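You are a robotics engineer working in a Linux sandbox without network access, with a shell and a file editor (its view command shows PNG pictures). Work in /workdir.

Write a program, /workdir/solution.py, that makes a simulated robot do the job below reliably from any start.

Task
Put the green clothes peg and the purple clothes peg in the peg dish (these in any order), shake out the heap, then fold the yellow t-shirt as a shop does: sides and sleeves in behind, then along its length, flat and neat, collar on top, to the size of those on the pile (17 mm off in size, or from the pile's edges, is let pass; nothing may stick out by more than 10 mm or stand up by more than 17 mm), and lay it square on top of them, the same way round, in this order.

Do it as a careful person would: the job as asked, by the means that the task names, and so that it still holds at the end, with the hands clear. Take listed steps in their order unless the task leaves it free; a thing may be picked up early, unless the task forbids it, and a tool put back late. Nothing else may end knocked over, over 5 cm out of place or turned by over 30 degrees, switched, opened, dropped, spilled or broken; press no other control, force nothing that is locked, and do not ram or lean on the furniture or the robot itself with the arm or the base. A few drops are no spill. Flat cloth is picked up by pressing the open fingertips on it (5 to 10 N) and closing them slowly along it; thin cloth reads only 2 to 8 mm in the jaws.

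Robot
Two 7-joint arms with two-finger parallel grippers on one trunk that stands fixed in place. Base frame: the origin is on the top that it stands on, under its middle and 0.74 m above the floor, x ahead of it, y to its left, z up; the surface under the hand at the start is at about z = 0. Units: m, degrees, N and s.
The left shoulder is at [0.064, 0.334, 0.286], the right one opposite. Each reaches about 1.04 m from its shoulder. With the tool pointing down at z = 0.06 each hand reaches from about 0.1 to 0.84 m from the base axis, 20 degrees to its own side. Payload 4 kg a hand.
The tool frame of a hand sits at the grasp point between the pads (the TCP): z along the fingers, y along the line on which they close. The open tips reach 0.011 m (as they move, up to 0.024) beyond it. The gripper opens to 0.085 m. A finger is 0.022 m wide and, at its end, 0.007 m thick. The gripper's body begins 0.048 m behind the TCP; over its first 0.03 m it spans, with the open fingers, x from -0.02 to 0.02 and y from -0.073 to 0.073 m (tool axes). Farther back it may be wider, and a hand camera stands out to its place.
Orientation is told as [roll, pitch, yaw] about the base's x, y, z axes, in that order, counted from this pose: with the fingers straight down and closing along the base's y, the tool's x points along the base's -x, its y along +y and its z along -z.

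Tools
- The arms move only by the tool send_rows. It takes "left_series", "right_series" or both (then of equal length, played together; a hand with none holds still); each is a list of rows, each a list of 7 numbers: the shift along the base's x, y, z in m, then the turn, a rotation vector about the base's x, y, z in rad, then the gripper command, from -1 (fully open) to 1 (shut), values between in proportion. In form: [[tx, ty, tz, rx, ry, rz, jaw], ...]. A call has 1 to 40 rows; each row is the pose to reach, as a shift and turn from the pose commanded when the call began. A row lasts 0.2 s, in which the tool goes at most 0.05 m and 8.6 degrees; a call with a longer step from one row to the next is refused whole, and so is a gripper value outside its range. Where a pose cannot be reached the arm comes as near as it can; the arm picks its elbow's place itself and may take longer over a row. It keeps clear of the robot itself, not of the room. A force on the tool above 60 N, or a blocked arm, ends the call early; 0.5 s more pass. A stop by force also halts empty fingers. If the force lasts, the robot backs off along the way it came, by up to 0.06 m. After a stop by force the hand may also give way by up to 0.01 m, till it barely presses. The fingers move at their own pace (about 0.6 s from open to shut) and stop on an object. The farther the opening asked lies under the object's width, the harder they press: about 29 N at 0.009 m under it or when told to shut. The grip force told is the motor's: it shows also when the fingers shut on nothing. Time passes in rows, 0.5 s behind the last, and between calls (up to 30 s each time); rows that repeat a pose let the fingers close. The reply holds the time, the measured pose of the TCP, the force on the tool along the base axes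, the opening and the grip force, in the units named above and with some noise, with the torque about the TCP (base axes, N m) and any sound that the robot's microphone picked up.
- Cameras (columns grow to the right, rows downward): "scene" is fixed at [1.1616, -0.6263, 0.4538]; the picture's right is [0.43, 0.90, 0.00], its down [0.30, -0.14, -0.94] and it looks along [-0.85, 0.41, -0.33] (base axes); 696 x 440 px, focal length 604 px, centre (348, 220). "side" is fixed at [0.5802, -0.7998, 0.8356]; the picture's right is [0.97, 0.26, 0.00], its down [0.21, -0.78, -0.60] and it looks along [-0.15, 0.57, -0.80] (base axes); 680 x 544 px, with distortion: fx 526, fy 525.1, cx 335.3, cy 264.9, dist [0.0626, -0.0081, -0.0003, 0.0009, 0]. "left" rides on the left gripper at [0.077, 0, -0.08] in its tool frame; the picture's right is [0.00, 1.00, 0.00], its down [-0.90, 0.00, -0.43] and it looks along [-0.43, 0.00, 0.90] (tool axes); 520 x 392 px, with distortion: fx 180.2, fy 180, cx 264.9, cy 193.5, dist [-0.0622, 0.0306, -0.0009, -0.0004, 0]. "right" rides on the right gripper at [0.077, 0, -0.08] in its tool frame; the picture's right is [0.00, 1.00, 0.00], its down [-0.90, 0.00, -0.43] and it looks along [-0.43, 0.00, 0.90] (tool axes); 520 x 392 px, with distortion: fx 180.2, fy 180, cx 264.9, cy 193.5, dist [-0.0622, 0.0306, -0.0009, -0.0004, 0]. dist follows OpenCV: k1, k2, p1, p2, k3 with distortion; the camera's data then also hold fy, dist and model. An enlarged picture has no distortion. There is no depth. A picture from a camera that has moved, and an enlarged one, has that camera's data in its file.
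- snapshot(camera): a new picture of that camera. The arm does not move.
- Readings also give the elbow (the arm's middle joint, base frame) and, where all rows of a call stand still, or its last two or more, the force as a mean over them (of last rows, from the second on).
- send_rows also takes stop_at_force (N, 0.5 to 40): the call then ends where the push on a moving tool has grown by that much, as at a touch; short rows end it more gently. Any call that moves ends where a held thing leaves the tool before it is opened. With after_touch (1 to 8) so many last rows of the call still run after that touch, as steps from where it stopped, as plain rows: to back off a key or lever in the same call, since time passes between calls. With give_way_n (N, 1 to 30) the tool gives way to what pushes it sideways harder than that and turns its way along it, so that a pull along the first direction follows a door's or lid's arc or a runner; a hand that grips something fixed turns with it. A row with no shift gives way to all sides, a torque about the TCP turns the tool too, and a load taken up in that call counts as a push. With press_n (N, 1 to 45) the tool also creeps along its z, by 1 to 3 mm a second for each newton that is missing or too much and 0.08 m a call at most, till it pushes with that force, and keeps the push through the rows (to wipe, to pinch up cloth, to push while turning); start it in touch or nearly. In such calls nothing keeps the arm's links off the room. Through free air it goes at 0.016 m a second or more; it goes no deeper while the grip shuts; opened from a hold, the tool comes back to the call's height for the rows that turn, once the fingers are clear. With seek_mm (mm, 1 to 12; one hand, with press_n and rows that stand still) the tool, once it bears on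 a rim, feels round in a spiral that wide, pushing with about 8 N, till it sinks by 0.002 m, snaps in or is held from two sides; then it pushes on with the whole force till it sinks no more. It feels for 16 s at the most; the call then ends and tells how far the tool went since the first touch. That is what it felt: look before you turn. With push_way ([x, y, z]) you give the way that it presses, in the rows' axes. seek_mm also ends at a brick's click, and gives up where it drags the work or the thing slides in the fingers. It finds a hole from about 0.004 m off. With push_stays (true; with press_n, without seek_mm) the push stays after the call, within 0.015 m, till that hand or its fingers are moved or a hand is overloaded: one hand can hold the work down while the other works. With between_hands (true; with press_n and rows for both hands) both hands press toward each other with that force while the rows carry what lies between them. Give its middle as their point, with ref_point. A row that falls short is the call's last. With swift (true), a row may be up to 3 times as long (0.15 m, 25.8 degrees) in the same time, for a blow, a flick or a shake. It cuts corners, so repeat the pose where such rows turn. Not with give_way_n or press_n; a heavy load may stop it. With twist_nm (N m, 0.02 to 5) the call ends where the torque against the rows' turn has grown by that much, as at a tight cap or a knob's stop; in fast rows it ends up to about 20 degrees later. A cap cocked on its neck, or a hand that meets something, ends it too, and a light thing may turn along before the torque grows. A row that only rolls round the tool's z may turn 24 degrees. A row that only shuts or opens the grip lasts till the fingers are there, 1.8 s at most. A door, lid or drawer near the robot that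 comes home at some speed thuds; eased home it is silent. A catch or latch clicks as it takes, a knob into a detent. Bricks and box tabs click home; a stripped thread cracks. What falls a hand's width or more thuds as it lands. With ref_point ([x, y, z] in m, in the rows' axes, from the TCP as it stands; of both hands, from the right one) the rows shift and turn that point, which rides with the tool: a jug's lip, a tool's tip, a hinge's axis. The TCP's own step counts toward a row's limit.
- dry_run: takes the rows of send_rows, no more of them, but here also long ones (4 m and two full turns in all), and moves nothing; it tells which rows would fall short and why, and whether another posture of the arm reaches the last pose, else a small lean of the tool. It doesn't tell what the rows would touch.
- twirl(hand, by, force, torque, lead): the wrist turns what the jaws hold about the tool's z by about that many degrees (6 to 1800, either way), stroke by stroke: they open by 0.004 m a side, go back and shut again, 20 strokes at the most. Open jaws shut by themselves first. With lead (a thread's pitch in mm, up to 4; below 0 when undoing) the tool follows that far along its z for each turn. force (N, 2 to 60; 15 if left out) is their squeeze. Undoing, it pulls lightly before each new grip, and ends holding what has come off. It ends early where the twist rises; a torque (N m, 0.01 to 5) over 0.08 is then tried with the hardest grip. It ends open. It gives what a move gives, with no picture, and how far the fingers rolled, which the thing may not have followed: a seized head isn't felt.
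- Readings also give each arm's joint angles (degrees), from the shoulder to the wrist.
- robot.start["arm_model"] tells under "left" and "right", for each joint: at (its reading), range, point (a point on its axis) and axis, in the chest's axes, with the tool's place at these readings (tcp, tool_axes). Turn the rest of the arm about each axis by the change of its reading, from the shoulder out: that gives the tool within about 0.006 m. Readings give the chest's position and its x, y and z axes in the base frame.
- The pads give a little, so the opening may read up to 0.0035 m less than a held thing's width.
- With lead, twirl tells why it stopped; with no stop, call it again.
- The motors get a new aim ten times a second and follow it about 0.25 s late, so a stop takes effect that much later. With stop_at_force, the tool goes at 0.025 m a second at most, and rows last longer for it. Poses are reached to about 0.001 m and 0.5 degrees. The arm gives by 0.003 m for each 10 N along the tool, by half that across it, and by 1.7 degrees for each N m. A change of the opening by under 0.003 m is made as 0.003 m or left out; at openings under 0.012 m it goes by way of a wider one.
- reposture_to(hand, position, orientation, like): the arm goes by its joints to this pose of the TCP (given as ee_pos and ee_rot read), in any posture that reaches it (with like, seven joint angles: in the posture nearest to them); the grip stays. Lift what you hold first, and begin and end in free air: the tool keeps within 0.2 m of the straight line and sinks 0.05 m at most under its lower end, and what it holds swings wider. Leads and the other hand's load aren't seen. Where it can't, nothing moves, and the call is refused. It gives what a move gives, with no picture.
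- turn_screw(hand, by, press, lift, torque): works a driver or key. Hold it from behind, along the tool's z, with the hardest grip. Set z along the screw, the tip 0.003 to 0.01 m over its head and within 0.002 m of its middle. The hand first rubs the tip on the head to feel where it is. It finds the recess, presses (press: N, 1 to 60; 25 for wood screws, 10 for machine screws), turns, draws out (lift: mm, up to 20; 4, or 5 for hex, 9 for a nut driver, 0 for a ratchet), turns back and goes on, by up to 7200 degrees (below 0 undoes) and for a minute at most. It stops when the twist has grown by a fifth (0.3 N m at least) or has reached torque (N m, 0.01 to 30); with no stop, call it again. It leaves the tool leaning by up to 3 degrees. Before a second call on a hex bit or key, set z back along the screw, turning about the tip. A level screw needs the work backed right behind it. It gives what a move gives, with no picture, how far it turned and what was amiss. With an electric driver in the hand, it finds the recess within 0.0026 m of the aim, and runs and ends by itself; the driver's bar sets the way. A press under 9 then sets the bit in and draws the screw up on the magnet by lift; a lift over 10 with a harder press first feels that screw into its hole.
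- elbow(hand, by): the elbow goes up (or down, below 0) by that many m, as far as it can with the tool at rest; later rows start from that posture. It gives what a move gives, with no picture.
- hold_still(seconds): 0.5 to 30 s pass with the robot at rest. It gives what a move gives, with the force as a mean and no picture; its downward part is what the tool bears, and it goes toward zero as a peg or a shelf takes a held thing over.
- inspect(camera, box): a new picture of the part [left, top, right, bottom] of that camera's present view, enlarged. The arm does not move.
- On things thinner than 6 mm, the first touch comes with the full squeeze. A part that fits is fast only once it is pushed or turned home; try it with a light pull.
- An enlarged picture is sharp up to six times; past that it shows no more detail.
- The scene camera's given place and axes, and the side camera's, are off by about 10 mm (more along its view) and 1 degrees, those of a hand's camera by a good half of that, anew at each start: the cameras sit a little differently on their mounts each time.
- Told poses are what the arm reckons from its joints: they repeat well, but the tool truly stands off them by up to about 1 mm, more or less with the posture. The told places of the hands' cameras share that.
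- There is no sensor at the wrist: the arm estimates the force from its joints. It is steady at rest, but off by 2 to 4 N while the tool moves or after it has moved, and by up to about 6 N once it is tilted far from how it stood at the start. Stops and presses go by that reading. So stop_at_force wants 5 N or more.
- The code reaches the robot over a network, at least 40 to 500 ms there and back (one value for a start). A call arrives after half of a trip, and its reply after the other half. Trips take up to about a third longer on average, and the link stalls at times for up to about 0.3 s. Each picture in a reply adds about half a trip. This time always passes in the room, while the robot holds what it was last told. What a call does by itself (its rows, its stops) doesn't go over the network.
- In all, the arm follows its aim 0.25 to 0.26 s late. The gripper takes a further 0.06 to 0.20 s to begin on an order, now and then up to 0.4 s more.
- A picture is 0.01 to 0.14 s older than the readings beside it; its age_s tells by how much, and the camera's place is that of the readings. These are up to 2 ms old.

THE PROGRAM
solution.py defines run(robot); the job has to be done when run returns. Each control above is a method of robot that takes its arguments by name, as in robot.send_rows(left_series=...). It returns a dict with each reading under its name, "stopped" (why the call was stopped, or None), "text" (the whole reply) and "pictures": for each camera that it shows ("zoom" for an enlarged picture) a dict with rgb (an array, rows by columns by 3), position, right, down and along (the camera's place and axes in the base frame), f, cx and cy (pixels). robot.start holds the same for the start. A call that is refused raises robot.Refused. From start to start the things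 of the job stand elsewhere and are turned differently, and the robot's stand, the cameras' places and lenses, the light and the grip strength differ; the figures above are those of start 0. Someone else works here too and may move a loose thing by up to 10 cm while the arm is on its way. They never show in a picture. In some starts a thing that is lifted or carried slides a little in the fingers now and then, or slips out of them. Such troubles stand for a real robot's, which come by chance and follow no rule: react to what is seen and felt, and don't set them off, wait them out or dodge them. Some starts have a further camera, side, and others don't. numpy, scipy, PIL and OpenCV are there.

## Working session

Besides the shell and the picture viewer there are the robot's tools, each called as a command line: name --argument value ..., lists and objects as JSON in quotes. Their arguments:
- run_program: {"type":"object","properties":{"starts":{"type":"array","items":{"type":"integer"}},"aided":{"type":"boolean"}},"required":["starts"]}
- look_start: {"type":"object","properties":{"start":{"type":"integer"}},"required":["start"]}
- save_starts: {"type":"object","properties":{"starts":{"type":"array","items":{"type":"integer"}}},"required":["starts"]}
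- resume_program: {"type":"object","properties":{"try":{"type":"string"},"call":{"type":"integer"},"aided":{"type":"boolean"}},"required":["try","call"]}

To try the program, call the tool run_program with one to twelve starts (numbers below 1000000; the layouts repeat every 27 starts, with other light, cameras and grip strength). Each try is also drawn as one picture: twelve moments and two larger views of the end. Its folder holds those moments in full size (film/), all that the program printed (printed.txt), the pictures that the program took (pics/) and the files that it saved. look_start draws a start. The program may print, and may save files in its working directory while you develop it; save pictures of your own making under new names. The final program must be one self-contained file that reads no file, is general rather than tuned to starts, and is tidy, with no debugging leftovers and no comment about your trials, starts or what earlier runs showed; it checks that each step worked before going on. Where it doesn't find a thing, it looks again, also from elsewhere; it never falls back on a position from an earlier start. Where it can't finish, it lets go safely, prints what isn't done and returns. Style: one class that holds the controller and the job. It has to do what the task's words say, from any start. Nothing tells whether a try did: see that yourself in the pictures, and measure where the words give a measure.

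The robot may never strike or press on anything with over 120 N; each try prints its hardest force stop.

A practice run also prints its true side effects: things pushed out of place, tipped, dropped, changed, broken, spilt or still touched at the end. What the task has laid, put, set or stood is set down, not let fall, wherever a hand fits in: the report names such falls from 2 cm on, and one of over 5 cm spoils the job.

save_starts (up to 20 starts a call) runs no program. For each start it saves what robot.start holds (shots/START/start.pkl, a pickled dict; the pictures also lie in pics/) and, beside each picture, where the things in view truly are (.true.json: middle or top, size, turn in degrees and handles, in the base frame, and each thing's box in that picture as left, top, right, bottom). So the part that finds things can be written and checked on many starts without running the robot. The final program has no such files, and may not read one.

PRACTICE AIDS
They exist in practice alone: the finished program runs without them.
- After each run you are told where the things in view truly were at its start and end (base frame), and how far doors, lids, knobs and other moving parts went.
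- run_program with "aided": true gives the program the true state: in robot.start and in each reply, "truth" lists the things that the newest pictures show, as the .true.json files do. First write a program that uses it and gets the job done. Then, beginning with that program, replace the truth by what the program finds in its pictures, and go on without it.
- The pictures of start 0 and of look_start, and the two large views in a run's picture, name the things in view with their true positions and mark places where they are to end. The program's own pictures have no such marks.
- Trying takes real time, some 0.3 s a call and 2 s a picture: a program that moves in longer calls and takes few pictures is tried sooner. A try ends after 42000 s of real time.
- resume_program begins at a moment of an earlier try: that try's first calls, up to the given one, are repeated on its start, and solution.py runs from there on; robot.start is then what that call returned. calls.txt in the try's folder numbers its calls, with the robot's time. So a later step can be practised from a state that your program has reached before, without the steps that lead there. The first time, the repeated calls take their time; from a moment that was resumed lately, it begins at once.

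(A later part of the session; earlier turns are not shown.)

View /workdir/view/cat.png

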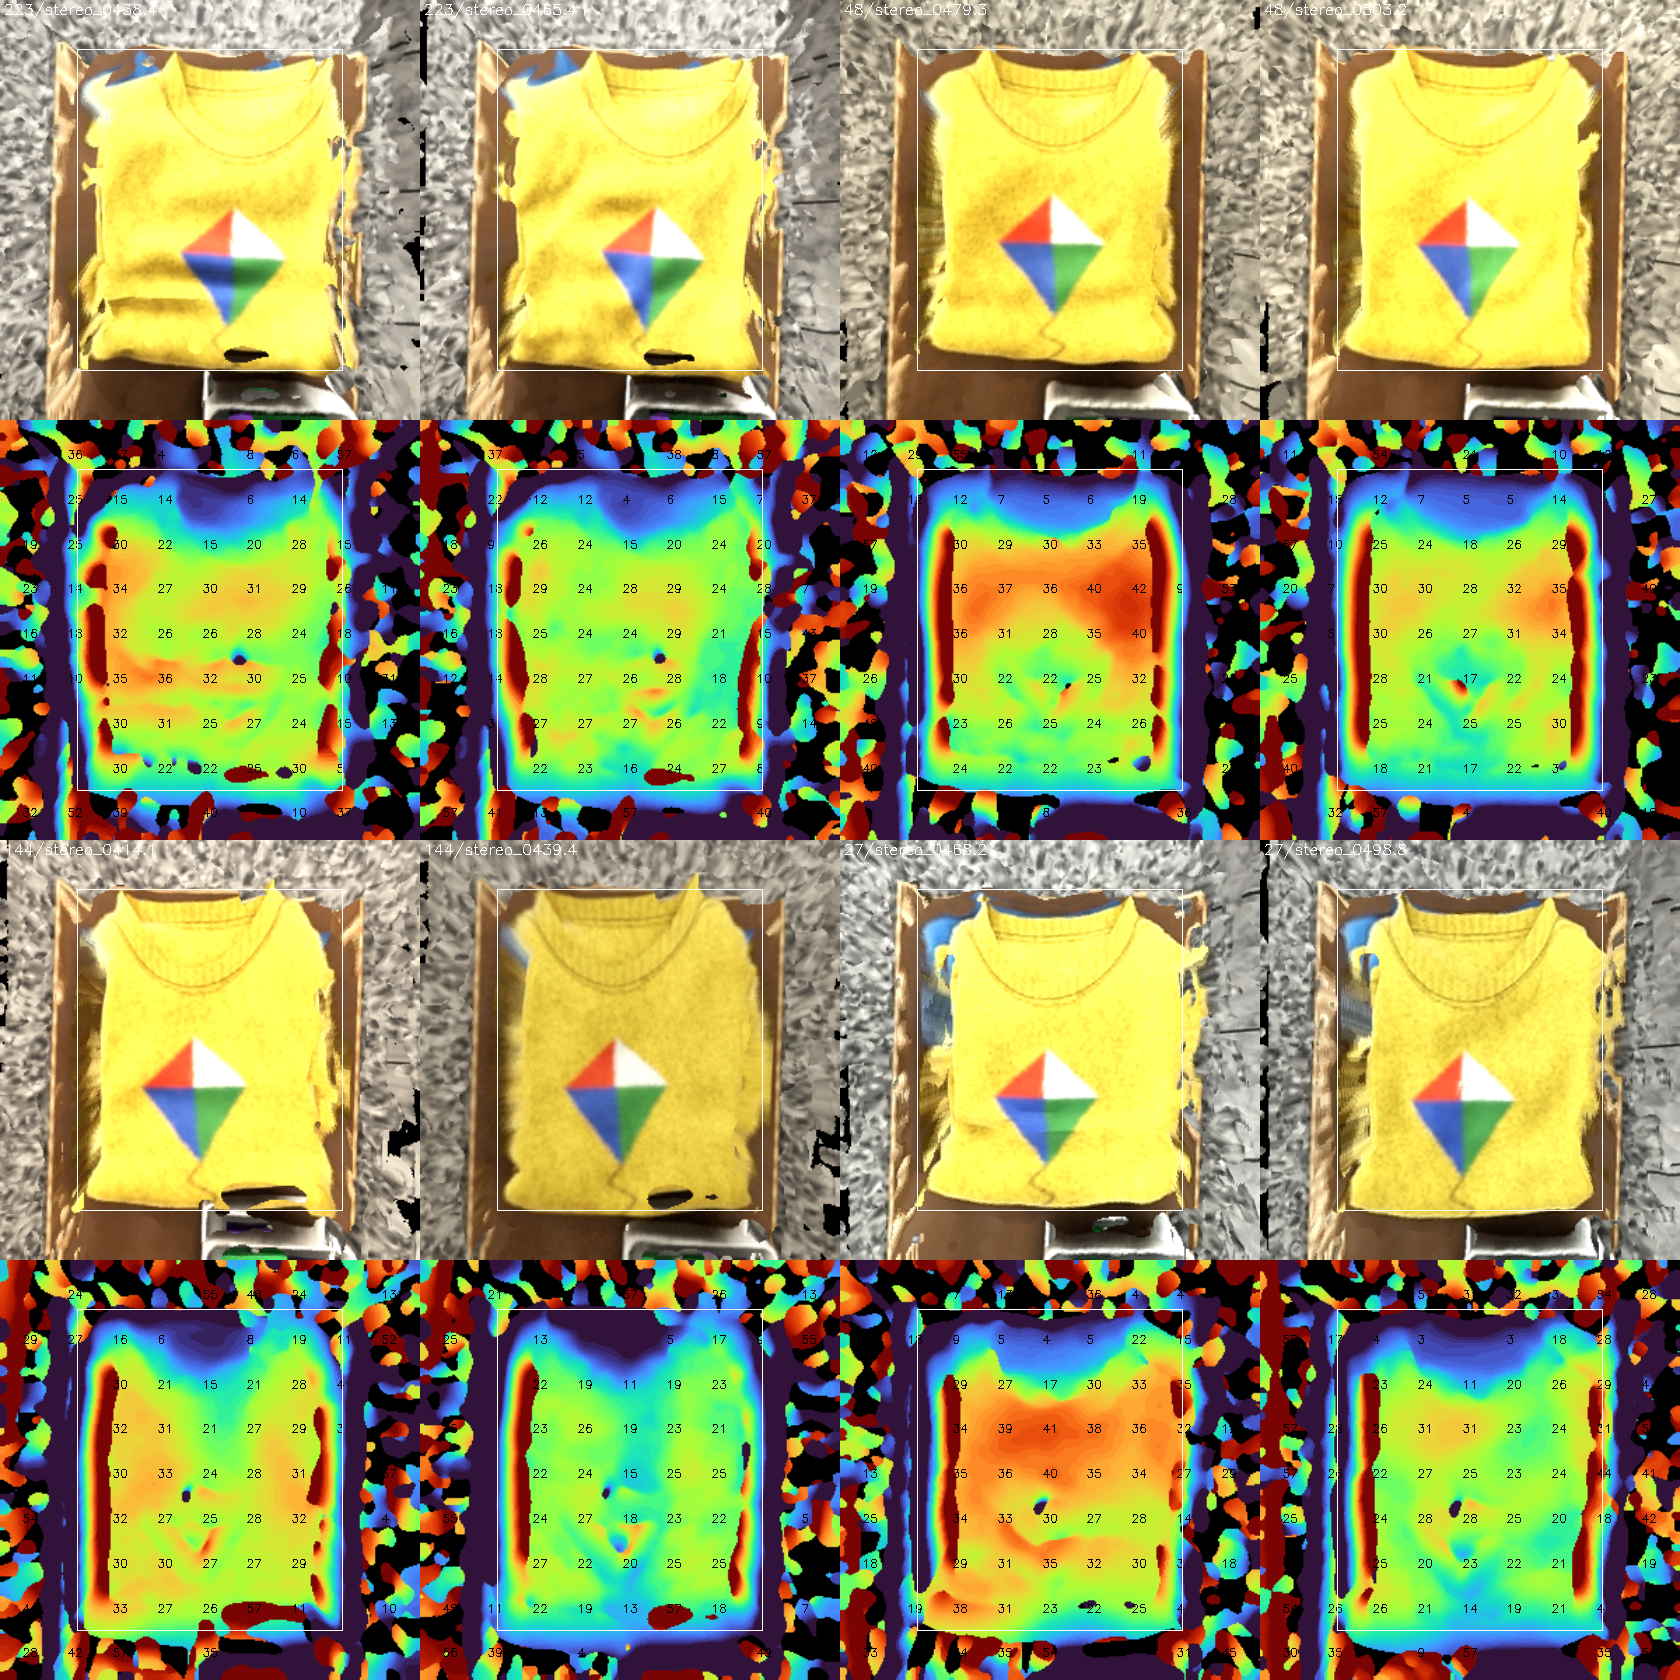

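```bash
cd /workdir; wc -l src/*; cat src/f_cloth.py
```

```text
   59 src/a_head.py
  193 src/b_arms.py
  186 src/c_vision.py
  223 src/d_things.py
  334 src/e_job.py
  414 src/f_cloth.py
   43 src/y_dev.py
   24 src/z_run.py
 1476 total

    # ------------------------------------------------------------ cloth in the hands

    def top_at(self, grip, gap, margin=0.003):
        """The height of what lies under the cloth where fingers so far open come down on a grip."""
        fingers = outer(grip, along(np.array([0, -gap / 2]) + CORNERS[[0, 1, 2, 3, 0]] * (0.022, gap + 0.016), 0.01))
        knuckles = outer(grip, np.array([0, -gap / 2]) + CORNERS * (0.03, gap + 0.06))
        if box_distance(self.pile, PILE, np.vstack([fingers, knuckles])).min() < margin:
            return PILE_TOP
        return BOARD_TOP if box_distance(self.board, BOARD, fingers).min() < margin else 0.0

    def cleared(self, grips, inset=INSET):
        """The grips, moved into the cloth till the fingers stand on the counter and clear of the board."""
        return [next((shifted for shifted in (moved(grip, 0, y) for y in np.arange(0, 0.06, 0.002))
                      if self.on_counter(shifted[:2]) and not self.top_at(shifted, inset + 0.01, 0.006)), grip) for grip in grips]

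    def holds_cloth(self, hands):
        return all(self.reading[hand + '_finger_gap'] > 0.0009 for hand in hands)

    def lies_as_seen(self, hand, grip, outline):
        """Whether the hand above a grip sees the cloth's edge where the outline has it."""
        cells = raster(grip, 0.09, 0.001)
        colour, seen = self.view(self.picture(hand), cells, self.top_at(grip, INSET) + 0.005)
        cloth = closed(opened(tinted(colour, 'yellow'), 2), 4)
        off = ndimage.distance_transform_edt(cloth) + ndimage.distance_transform_edt(~cloth)
        near = outline[np.linalg.norm(outline - outer(grip, (0, -0.02)), axis=1) < 0.035]
        column, row = np.int32((near - cells[0, 0]) * 1000).T
        off = off[row, column][seen[row, column]]
        self.say('edge', hand, len(off), np.median(off) if len(off) else None)  # DEV
        return len(off) < 5 or np.median(off) < 11

    def pinch(self, path, grips, outline, inset=INSET, tilt=0):
        """Takes the cloth at the start of a path: the outer finger, lower by `tilt`, gathers its edge against the inner one."""
        own = {hand: min(grips, key=lambda grip: np.linalg.norm(grip[:2] - p[:2])) for hand, p in path[0].items()}
        gap = inset + 0.01
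        start = ease({hand: changed(p, xy=outer(own[hand], (0, -gap / 3)), lean=toward(own[hand][2]) * tilt)
                      for hand, p in path[0].items()}, True)[1]

        def jaws(opening, up):
            return {hand: resting(changed(p, xy=outer(own[hand], (0, -opening / 2 - 0.001)), gap=opening),
                                  self.top_at(own[hand], gap) + up)
                    for hand, p in start.items()}

        self.home()
        if not (self.approach([jaws(gap, 0)] + path[1:], 0.08, gap)
                and all(self.lies_as_seen(hand, grip, outline) for hand, grip in own.items())):
            return False
        if self.move([ease(jaws(gap, 0.03))[1]]) and self.move([jaws(gap, 0)] * 2, 0.012):
            self.move([jaws(gap * part, 0) for part in (0.7, 0.4, 0.15, 0, 0)])
            if self.holds_cloth(own):
                return True
        self.move([jaws(gap, 0.006)] * 2 + [jaws(gap, 0.06)], 0.03)
        return False

    def release(self, hands, way, z, wipe=0.01, gap=0.024):
        """Opens the fingers, strokes the edge that they held toward the heading `way`, presses it down to z and rises."""
        apart, level = {}, {}
        for hand in hands:
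            p = self.at[hand]
            out = np.r_[toward(way + wrap(2 * (p[5] + 90 - way)) / 2), 0]
            apart[hand] = resting(changed(p, out * gap / 2, gap=gap), p[2])
            level[hand] = changed(apart[hand], out * wipe, lean=(0, 0))
        level = ease(level, True)[1]
        self.move([apart, apart, level, {hand: resting(p, z) for hand, p in level.items()}], 0.02, persist=1)
        self.move([ease(self.shifted(hands, z=z + rise))[1] for rise in (0.03, 0.08)], 0.03, persist=1)

    # ------------------------------------------------------------ seeing the shirt

    def shirt_in(self, picture, z):
        """The shirt's outline, its hem if that shows, and whether its print shows. None unless it is all in view."""
        cells = raster(self.places['yellow'], 0.42, 0.001)
        colour, seen = self.view(picture, cells, z)
        yellow = largest(closed(opened(tinted(colour, 'yellow') & self.on_counter(cells, -0.1), 3), 4))
        if yellow.sum() < 8000:
            return None
        hull = cv2.fillConvexPoly(np.zeros(seen.shape, 'u1'), cv2.convexHull(cv2.findNonZero(np.uint8(yellow))), 1) > 0
        printed = opened((tinted(colour, 'green') | tinted(colour, 'blue') | tinted(colour, 'red')) & hull
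                         & ((box_distance(self.board, BOARD, cells) > 0.01) | (z > PILE_TOP)), 2)
        mask = ndimage.binary_fill_holes(largest(closed(yellow | printed, 4)))
        self.places['yellow'] = np.array(cv2.minEnclosingCircle(np.float32(cells[mask]))[0])
        if (ndimage.binary_dilation(mask, iterations=3) & ~seen).any():
            return None
        outline = outline_of(mask, cells)
        self.dev_view(colour, cells, outline); self.last = picture  # DEV
        return outline, find_hem(outline, colour, cells), (printed & mask).sum() > 100

    def see_shirt(self, half, z=0.005):
        if 'yellow' in self.places and box_distance(self.pile, PILE, self.places['yellow']) < 0:
            z = PILE_TOP + 0.02
        return self.find('yellow', half, z, lambda picture: self.shirt_in(picture, z))

    def misfit(self, outline, shirt, edge):
        """How far from the outline the points of an edge lie that are not beyond the counter."""
        points = outer(shirt, edge)
        return np.abs(depth_in(outline, points[self.on_counter(points)]))

    def follow(self, shirt, edge):
        """Looks at the shirt, which should lie about in this frame and have this edge. Gives its outline and its frame."""
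        self.places['yellow'] = outer(shirt, (edge.min(0) + edge.max(0)) / 2)
        outline = self.see_shirt(*((0.18, 0.012) if edge is PACKET else (0.28, 0.005)))[0]
        body = body_of(edge)
        shirt = fit_edges(outline, shirt, body[self.on_counter(outer(shirt, body))])
        self.dev_frame(shirt, edge); self.say('follow', shirt, np.percentile(self.misfit(outline, shirt, body), (50, 90, 100)), np.int32(sides_of(outline, shirt, edge[:, 1].min() + 0.02, 0.39)[::2].T * 1000).tolist()); self.keep()  # DEV
        return outline, shirt

    # ------------------------------------------------------------ finding room for the shirt

    def clearance(self, points):
        """How far points on the counter are from the board and from the robot's feet."""
        return np.min([box_distance(self.board, BOARD, points), *(np.linalg.norm(points - foot, axis=-1) - 0.05 for foot in FEET)], 0)

    def crowding(self, step, origins, angle):
        """A cost for the room that the shirt and the fingers lack in a step, for frames at these origins and one heading."""
        area = raster((0, 0.22), 0.24, 0.04).reshape(-1, 2)
        area = np.vstack([step.edge[::3], area[depth_in(step.edge, area) > 0.015]])
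        fingers = np.vstack([outer(np.array(grip), CORNERS * (0.022, 0.046) - (0, 0.016)) for grip in step.grips])
        area, fingers = (origins[:, None] + outer(np.array([0, 0, angle]), points) for points in (area, fingers))
        margin = np.minimum(self.clearance(fingers), 0.008 - box_distance(self.counter, self.counter_size, fingers)).min(1)
        return (160 * np.maximum(box_distance(self.counter, self.counter_size, area), 0).mean(1)
                + 50 * np.maximum(0.018 - self.clearance(area).min(1), 0) + np.interp(margin, [-1, 0.006, 0.028], [150, 0.7, 0]))

    def rough_effort(self, step, origins, angle):
        """A quick guess at `effort`, for frames at these origins and one heading."""
        grips = [moved(np.array([0, 0, angle]), *grip) for grip in step.grips]
        inward = (grips[1] - grips[0])[:2]
        lean = unit(inward) * 14 * (np.linalg.norm(inward) < 0.2)
        pair = np.array([pose(outer(grip, (0, -0.015)), 0, grip[2], 0, lean * side) for grip, side in zip(grips, (1, -1))])
        pairs = pair + np.c_[origins, np.zeros((len(origins), 5))][:, None]
        cost = self.crowding(step, origins, angle) + 20 * handiness(pairs)
        if step is LAY:
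            cost += 5 * handiness(pairs + [*toward(angle) * LENGTH, 0.42, 0, 0, 0, 0])
        return cost

    def effort(self, step, shirt):
        """How hard a step is with the shirt in this frame: 0 where it is easy."""
        grips, outward = [moved(shirt, *grip) for grip in step.grips], 0
        if step is LAY:
            cost = share([track[5::2] for track in lay_tracks(grips, moved(shirt, 0, INSET), HEM - 0.028, LENGTH - INSET, 0.47)], firm=())[0]
        else:
            cost, path = self.plan_stack(grips) if step is STACK else share([track[::2] for track in fold_tracks(grips, outer(shirt, step.crease))])
            outward = sum(max(-p[3:5] @ toward(grips[0][2]), 0) for p in path[0].values())
        return cost - step.usual + outward / 8 + self.crowding(step, shirt[None, :2], shirt[2])[0]

    def total_effort(self, steps, shirt, limit=np.inf):
        """The effort of the first step, and of each later one or of sliding the shirt for it. Counts up to a limit."""
        cost = self.effort(steps[0], shirt)
        for step in steps[1:]:
            if cost < limit:
                crowded = self.crowding(step, shirt[None, :2], shirt[2])[0] > SLIDE
                cost += SLIDE if crowded else min(self.effort(step, shirt), SLIDE)
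        return cost

    def places_for(self, steps, near=None):
        """For each heading the frame that promises best for these steps, with a rough cost and the cost of sliding it there."""
        middle, found = steps[0].edge.mean(0), []
        radius, most = np.linalg.norm(steps[0].edge - middle, axis=1).max(), 180 if near is None else 150 if steps[0] is STACK else 60
        centres = raster((0.4, 0), 0.45, 0.0125).reshape(-1, 2)
        centres = centres[(self.clearance(centres) > 0.09) & self.on_counter(centres, 0.07) & (centres[:, 0] > 0.12)]
        away = np.linalg.norm(centres - ((0.38, 0) if near is None else outer(near, middle)), axis=1)
        for turn in range(-most, min(most + 1, 180), 15):
            angle = turn + (0 if near is None else near[2])
            origins = centres - outer(np.array([0, 0, angle]), middle)
            travel = away / 3 if near is None else (away + radius * np.radians(abs(turn))) / 0.3
            few = np.argsort(self.crowding(steps[0], origins, angle) + travel)[:400:2]
            cost = self.rough_effort(steps[0], origins[few], angle) + travel[few]
            few, cost = few[np.argsort(cost)[:60]], np.sort(cost)[:60]
            cost += sum(np.minimum(self.rough_effort(step, origins[few], angle), SLIDE) for step in steps[1:])
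            k = few[cost.argmin()]
            found.append((cost.min(), travel[k], np.array([*origins[k], angle])))
        return sorted(found, key=lambda place: place[0])

    def plan_sites(self):
        """Notes where the shirt could be laid to be folded, with the effort of the work there."""
        self.sites = []
        places = [(rough, site, steps) for steps in ([LAY] + steps_from(first) for first in (-1, 1))
                  for rough, _, site in self.places_for(steps)]
        for rough, site, steps in sorted(places, key=lambda place: place[0])[:24]:
            limit = min([found[0] for found in self.sites] + [12]) + 1.5
            cost = self.total_effort(steps, site, limit)
            if cost < limit:
                self.sites.append((cost, site))
        self.sites.sort(key=lambda found: found[0])
        self.say('sites', [(round(c, 2), s.round(3).tolist()) for c, s in self.sites])  # DEV

    def plan_slide(self, edge, shirt, goal, floor=0.0):
        """Cost and path for sliding the shirt from its frame to another."""
        frames = slide_frames(edge, shirt, goal)
        room = [self.clearance(outer(frame, edge)).min() for frame in frames]
        cost, path = share(slide_tracks(edge, frames, floor), firm=range(len(frames)) if edge is PACKET else ())
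        return cost / 2 + 50 * max(min(room[0], 0.008) - min(room), 0), path

    def slide(self, path):
        """Presses the fingertips on the shirt and takes it along a path."""
        (z, gap), *_ = (p[[2, 6]] for p in path[0].values())
        path = [{hand: resting(p, z) for hand, p in poses.items()} for poses in path]
        self.home()
        if self.approach(path, 0.07, gap) and self.move(path[:1], 0.015):
            self.move(path, 0.012)
        self.move([ease(self.shifted(path[0], z=z + 0.08))[1]], 0.02)

    def make_room(self, steps, outline, shirt, failures):
        """Slides the shirt on if the first of these steps is hard here, or has failed here. Gives its outline and its frame."""
        for _ in range(3):
            here = self.effort(steps[0], shirt) + 0.6 * failures
            self.say('effort', here, self.crowding(steps[0], shirt[None, :2], shirt[2]))  # DEV
            if here < self.knob('slide', SLIDE):
                break
            best = self.total_effort(steps, shirt) + 0.6 * failures - 0.2 + self.knob('urge', 0), None, None
            for rough, travel, goal in self.places_for(steps, shirt)[:12]:
                cost = travel + self.total_effort(steps, goal, best[0] - travel)
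                if cost < best[0] and travel > 0.08:
                    more, path = self.plan_slide(steps[0].edge, shirt, goal)
                    best = min(best, (cost + more, path, goal), key=lambda found: found[0])
            self.say('slide', best[0], shirt, best[2])  # DEV
            if best[1] is None:
                break
            self.slide(best[1])
            (outline, shirt), failures = self.follow(best[2], steps[0].edge), 0
        return outline, shirt

    # ------------------------------------------------------------ spreading the shirt

    def plan_lay(self, options, span, drop, height):
        """Cost, path, grips and site of the easiest of several lays, each given by a cost, grips and a site."""
        best = np.inf, None, None, None
        for cost, grips, site in sorted(options, key=lambda option: option[0]):
            if cost < min(best[0], 12):
                more, path = share(lay_tracks(grips, site, span, drop, height))
                best = min(best, (cost + more, path, grips, site), key=lambda found: found[0])
        self.say('lay', best[0], best[2], best[3])  # DEV
        return best

    def draw_out(self, path, site, widest, shake):
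        """Lifts the pinched shirt, pulls it taut between the hands, shakes it and draws it out on the counter."""
        lifted = self.move(path[1:4], 0.04, persist=1) and self.holds_cloth(HANDS)
        across = unit(path[3]['left'][:2] - path[3]['right'][:2])

        def apart(poses, span):
            middle = (poses['left'][:2] + poses['right'][:2]) / 2
            return ease({hand: changed(poses[hand], xy=middle + across * side * span / 2, lean=(0, 0))
                         for hand, side in zip(HANDS, (1, -1))})[1]

        if lifted:
            self.move([apart(path[3], widest)], 0.02, stop_at_force=5)
        span = np.linalg.norm(self.at['left'][:2] - self.at['right'][:2]) - 0.012
        self.say('span', span + 0.012)  # DEV
        top = apart(path[3], span)
        self.move([top])
        if lifted and shake:
            down = {hand: changed(p, (*-toward(site[2]) * 0.04, -0.07)) for hand, p in top.items()}
            self.move([down, top] * 3 + [top] * 2, swift=True)
        self.dev_shot(top['left'][:3] / 2 + top['right'][:3] / 2 - [0, 0, 0.22], 0.65)  # DEV
        self.move([apart(poses, span) for poses in path[5:-1]], 0.035, persist=2)
        self.release(HANDS, site[2] + 180, 0.004, 0.025)

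    def fetch(self, outline, goal):
        """Pulls the shirt with one hand a stretch toward a place where both hands reach it."""
        tip = outline[np.linalg.norm(outline - goal, axis=1).argmin()]
        grip = min(self.cleared(tip_grips(outline, 0)), key=lambda grip: np.linalg.norm(grip[:2] - tip))
        way = unit(goal - grip[:2]) * np.clip(np.linalg.norm(goal - grip[:2]), 0.08, 0.2)
        cost, path = share([[pose(grip[:2] + way * k, z, grip[2]) for k, z in ((0, 0), (0.2, 0.03), (1, 0.03), (1, 0.005))]])
        self.say('fetch', cost, grip, way)  # DEV
        if cost < 3 and self.pinch(path, [grip], outline, INSET + 0.004):
            self.move(path[1:], 0.03, persist=1)
            self.release(path[0], grip[2] + 180, 0.004, 0.025)
            self.places['yellow'] = self.places['yellow'] + way / 2

    def spread(self):
        """Shakes the shirt out and lays it flat, face down. Gives its outline and its frame."""
        half, tries, slack = 0.2, 0, 0.013
        for attempt in range(9):
            outline, hem, face_up = self.see_shirt(half)
            shirt = fit_shirt(outline)
            off, sleeves = self.misfit(outline, shirt, body_of(SHIRT)), self.misfit(outline, shirt, SHIRT).max()
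            self.say('shirt', shirt, 'body', np.percentile(off, (50, 90, 100)), 'sleeves', sleeves, 'hem', hem is not None, 'up', face_up, sorted(DEBUG)[:2]); DEBUG.clear()  # DEV
            self.dev_frame(shirt, SHIRT); self.keep()  # DEV
            if not face_up and np.percentile(off, 90) < slack and off.max() < 2.5 * slack and sleeves < 0.09:
                return outline, shirt
            if np.percentile(off, 70) < 0.02:
                hem = stretch_between(outline, *outer(shirt, [(-HEM / 2, 0), (HEM / 2, 0)]))
            by_hem = hem is not None and len(hem) > 100
            if by_hem:
                grips = self.cleared(hem_grips(outline, hem))[::-1 if face_up else 1]
                cost, path, grips, site = self.plan_lay([(cost, grips, moved(site, 0, INSET)) for cost, site in self.sites],
                                                        HEM - 0.028, LENGTH - INSET, 0.47)
            else:
                grips, goal = self.cleared(tip_grips(outline, tries // 2), INSET + 0.004), self.sites[0][1]
                cost, path, grips, site = self.plan_lay(
                    [(cost + abs(wrap(site[2] - goal[2])) / 90 + 2 * swap, grips[::-1] if swap else grips, site) for swap in (0, 1)
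                     for cost, _, site in self.places_for([DRAPE])], 0.42, 0.30, 0.42)
                tries += 1
            if path is None or ease({hand: changed(p, lean=(0, 0)) for hand, p in path[0].items()}, True)[0] > 1.2:
                self.fetch(outline, outer(self.sites[0][1], (0, LENGTH / 2)))
                half, tries = 0.3, 0
            elif self.pinch(path, grips, outline, INSET + 0.004 * (not by_hem)):
                slack += 0.003 * by_hem
                self.draw_out(path, site, HEM - 0.012 if by_hem else 0.48, not by_hem)
                half, self.places['yellow'] = 0.3, outer(site, (0, 0.19 if by_hem else 0.12))
        raise RuntimeError('the shirt does not lie flat')

    # ------------------------------------------------------------ folding it

    def fold(self, grips, crease, outline, tilt, z):
        """Pinches the cloth, carries it over a crease and lets it go. False if it could not be taken."""
        cost, path = share(fold_tracks(grips, crease))
        self.say('fold', cost, grips)  # DEV
        if cost > 4 or not self.pinch(path, grips, outline, 0.022, tilt):
            return False
        self.move(path[1:], 0.035, persist=1)
        self.release(path[0], grips[0][2], z)
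        return True

    def expect(self, outline, shirt, edge, slack, name):
        if np.percentile(self.misfit(outline, shirt, body_of(edge)), 85) > slack:
            raise RuntimeError(f'the shirt is out of shape after folding {name}')

    def fold_side(self, steps, outline, shirt):
        """Folds one side and its sleeve in. Gives the new outline and frame."""
        side, second = np.sign(steps[0].crease[0]), steps[1] is DOUBLE

        def unfolded():
            return [grip for grip in self.cleared(side_grips(outline, shirt, side)) if side * inner(shirt, grip[:2])[0] > CREASE + 0.008]

        for failures in range(5):
            outline, shirt = self.make_room(steps, outline, shirt, failures)
            other = np.median(sides_of(outline, shirt, 0.03, 0.38)[:, int(side < 0)]) if second else -side * CREASE
            line = side * (CREASE - 0.001) + np.clip(other + side * CREASE, -0.008, 0.008)
            self.say('side', side, line)  # DEV
            if unfolded():
                self.fold(unfolded(), outer(shirt, (line, 0)), outline, 0, 0.003 + 0.002 * second)
                outline, shirt = self.follow(shirt, steps[1].edge)
            if not unfolded():
                self.expect(outline, shirt, steps[1].edge, 0.024, 'a side in')
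                return outline, shirt
        raise RuntimeError('a side of the shirt cannot be folded in')

    def fold_length(self, outline, shirt):
        """Folds the hem up behind the collar. Gives the new outline and frame."""
        for failures in range(5):
            outline, shirt = self.make_room([DOUBLE, STACK], outline, shirt, failures)
            y = inner(shirt, outline)[:, 1]
            line = y.max() - (LENGTH - WAIST) + self.knob('shorter', 0)
            self.say('strip', np.percentile(y, 4), y.max(), line)  # DEV
            if self.fold(self.cleared(end_grips(outline, shirt, DOUBLE, 0.022)), outer(shirt, (0, line)), outline, 3, 0.005):
                outline, shirt = self.follow(shirt, PACKET)
                self.say('folded', inner(shirt, outline).min(0), inner(shirt, outline).max(0))  # DEV
                self.dev_stereo(0.02)  # DEV
                if np.ptp(inner(shirt, outline)[:, 1]) < LENGTH - 0.03:
                    self.expect(outline, shirt, PACKET, 0.024, 'it along its length')
                    return outline, shirt
            outline, shirt = self.follow(shirt, DOUBLE.edge)
        raise RuntimeError('the shirt cannot be folded along its length')

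    # ------------------------------------------------------------ laying it on the pile

    def plan_stack(self, grips):
        """Cost and path of the easiest way to take the folded shirt by its fold and turn it over onto the pile."""
        goal, turn = outer(self.pile, (0, self.knob('deep', DEEP) + 0.014 - PILE[1] / 2)), wrap(self.pile[2] + 180 - grips[0][2])
        return min((share(hang_tracks(grips, goal, way, self.knob('flat', 25))) for way in turn + np.array([0, -360, 360]) if abs(way) < 210),
                   key=lambda found: found[0])

    def stack(self, outline, shirt):
        """Lays the folded shirt on the pile, collar up."""
        self.find('blue', 0.24, PILE_TOP, self.measure_pile)
        for failures in range(5):
            outline, shirt = self.make_room([STACK], outline, shirt, failures)
            grips = end_grips(outline, shirt, STACK, self.knob('deep', DEEP))
            cost, path = self.plan_stack(grips)
            self.say('packet', shirt, np.ptp(inner(shirt, outline), axis=0), cost); self.keep()  # DEV
            if self.pinch(path, grips, outline, self.knob('deep', DEEP), 10):
                for done in 2, len(path) - 5:
                    self.move(path[1 if done == 2 else 2:done], 0.035, persist=1)
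                    if not self.holds_cloth(HANDS):
                        break
                else:
                    self.dev_shot(path[-6]['left'][:3] / 2 + path[-6]['right'][:3] / 2 - [0, 0, 0.12], 0.45)  # DEV
                    self.move(path[-5:], 0.03, persist=1)
                    self.release(HANDS, self.pile[2] + 180, PILE_TOP + 0.004, self.knob('wipe2', 0.018))
                    self.places['yellow'] = self.pile[:2]
                    return
                self.move(path[:done][::-1] + [{hand: resting(p, 0.008) for hand, p in path[0].items()}], 0.035, persist=1)
                self.release(HANDS, shirt[2] + 180, 0.005)
            outline, shirt = self.follow(shirt, PACKET)
            self.expect(outline, shirt, PACKET, 0.024, 'it and lifting it')
        raise RuntimeError('the folded shirt cannot be taken up')

    def pat(self, spots):
        """Presses the shirt on the pile down with both open fingertips at these places."""
        track = [pose(outer(self.pile, spot), PILE_TOP + z, self.pile[2], OPEN) for spot in spots for z in (0.05, 0.007)]
        path = [{hand: resting(p, p[2]) for hand, p in poses.items()} for poses in share([track], firm=range(len(track)))[1]]
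        self.home()
        if self.approach(path, 0.04, OPEN):
            for up, down in zip(path[::2], path[1::2]):
                self.move([up, down, down, up], 0.025)

    def placed(self):
        """Looks at the shirt on the pile. Gives how far each of its edges lies outside the pile's, and whether its front is up."""
        outline, _, face_up = self.see_shirt(0.18)
        sides, y = sides_of(outline, self.pile, -0.08, 0.06), inner(self.pile, outline)[:, 1]
        edges = np.array([[*np.median(sides, 0)], [np.percentile(y, 5), y.max()]]) * [-1, 1] - np.array(PILE)[:, None] / 2
        self.say('placed', edges.ravel(), face_up, np.int32(sides[::2].T * 1000).tolist(), inner(self.pile, outline).min(0), inner(self.pile, outline).max(0)); self.keep()  # DEV
        self.dev_stereo(PILE_TOP + 0.025)  # DEV
        return edges, face_up

    def fold_shirt(self):
        self.plan_sites()
        outline, shirt = self.spread()
        steps = min((steps_from(first) for first in (-1, 1)), key=lambda steps: self.total_effort(steps[:2], shirt))
        outline, shirt = self.fold_side(steps, outline, shirt)
        outline, shirt = self.fold_side(steps[1:], outline, shirt)
        self.stack(*self.fold_length(outline, shirt))
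        self.placed()  # DEV
        self.pat([(x, y) for x, y in ((-0.064, 0.0), (-0.064, -0.048), (0, -0.048), (0.064, -0.048), (0.064, 0.0))])
        self.placed()
```

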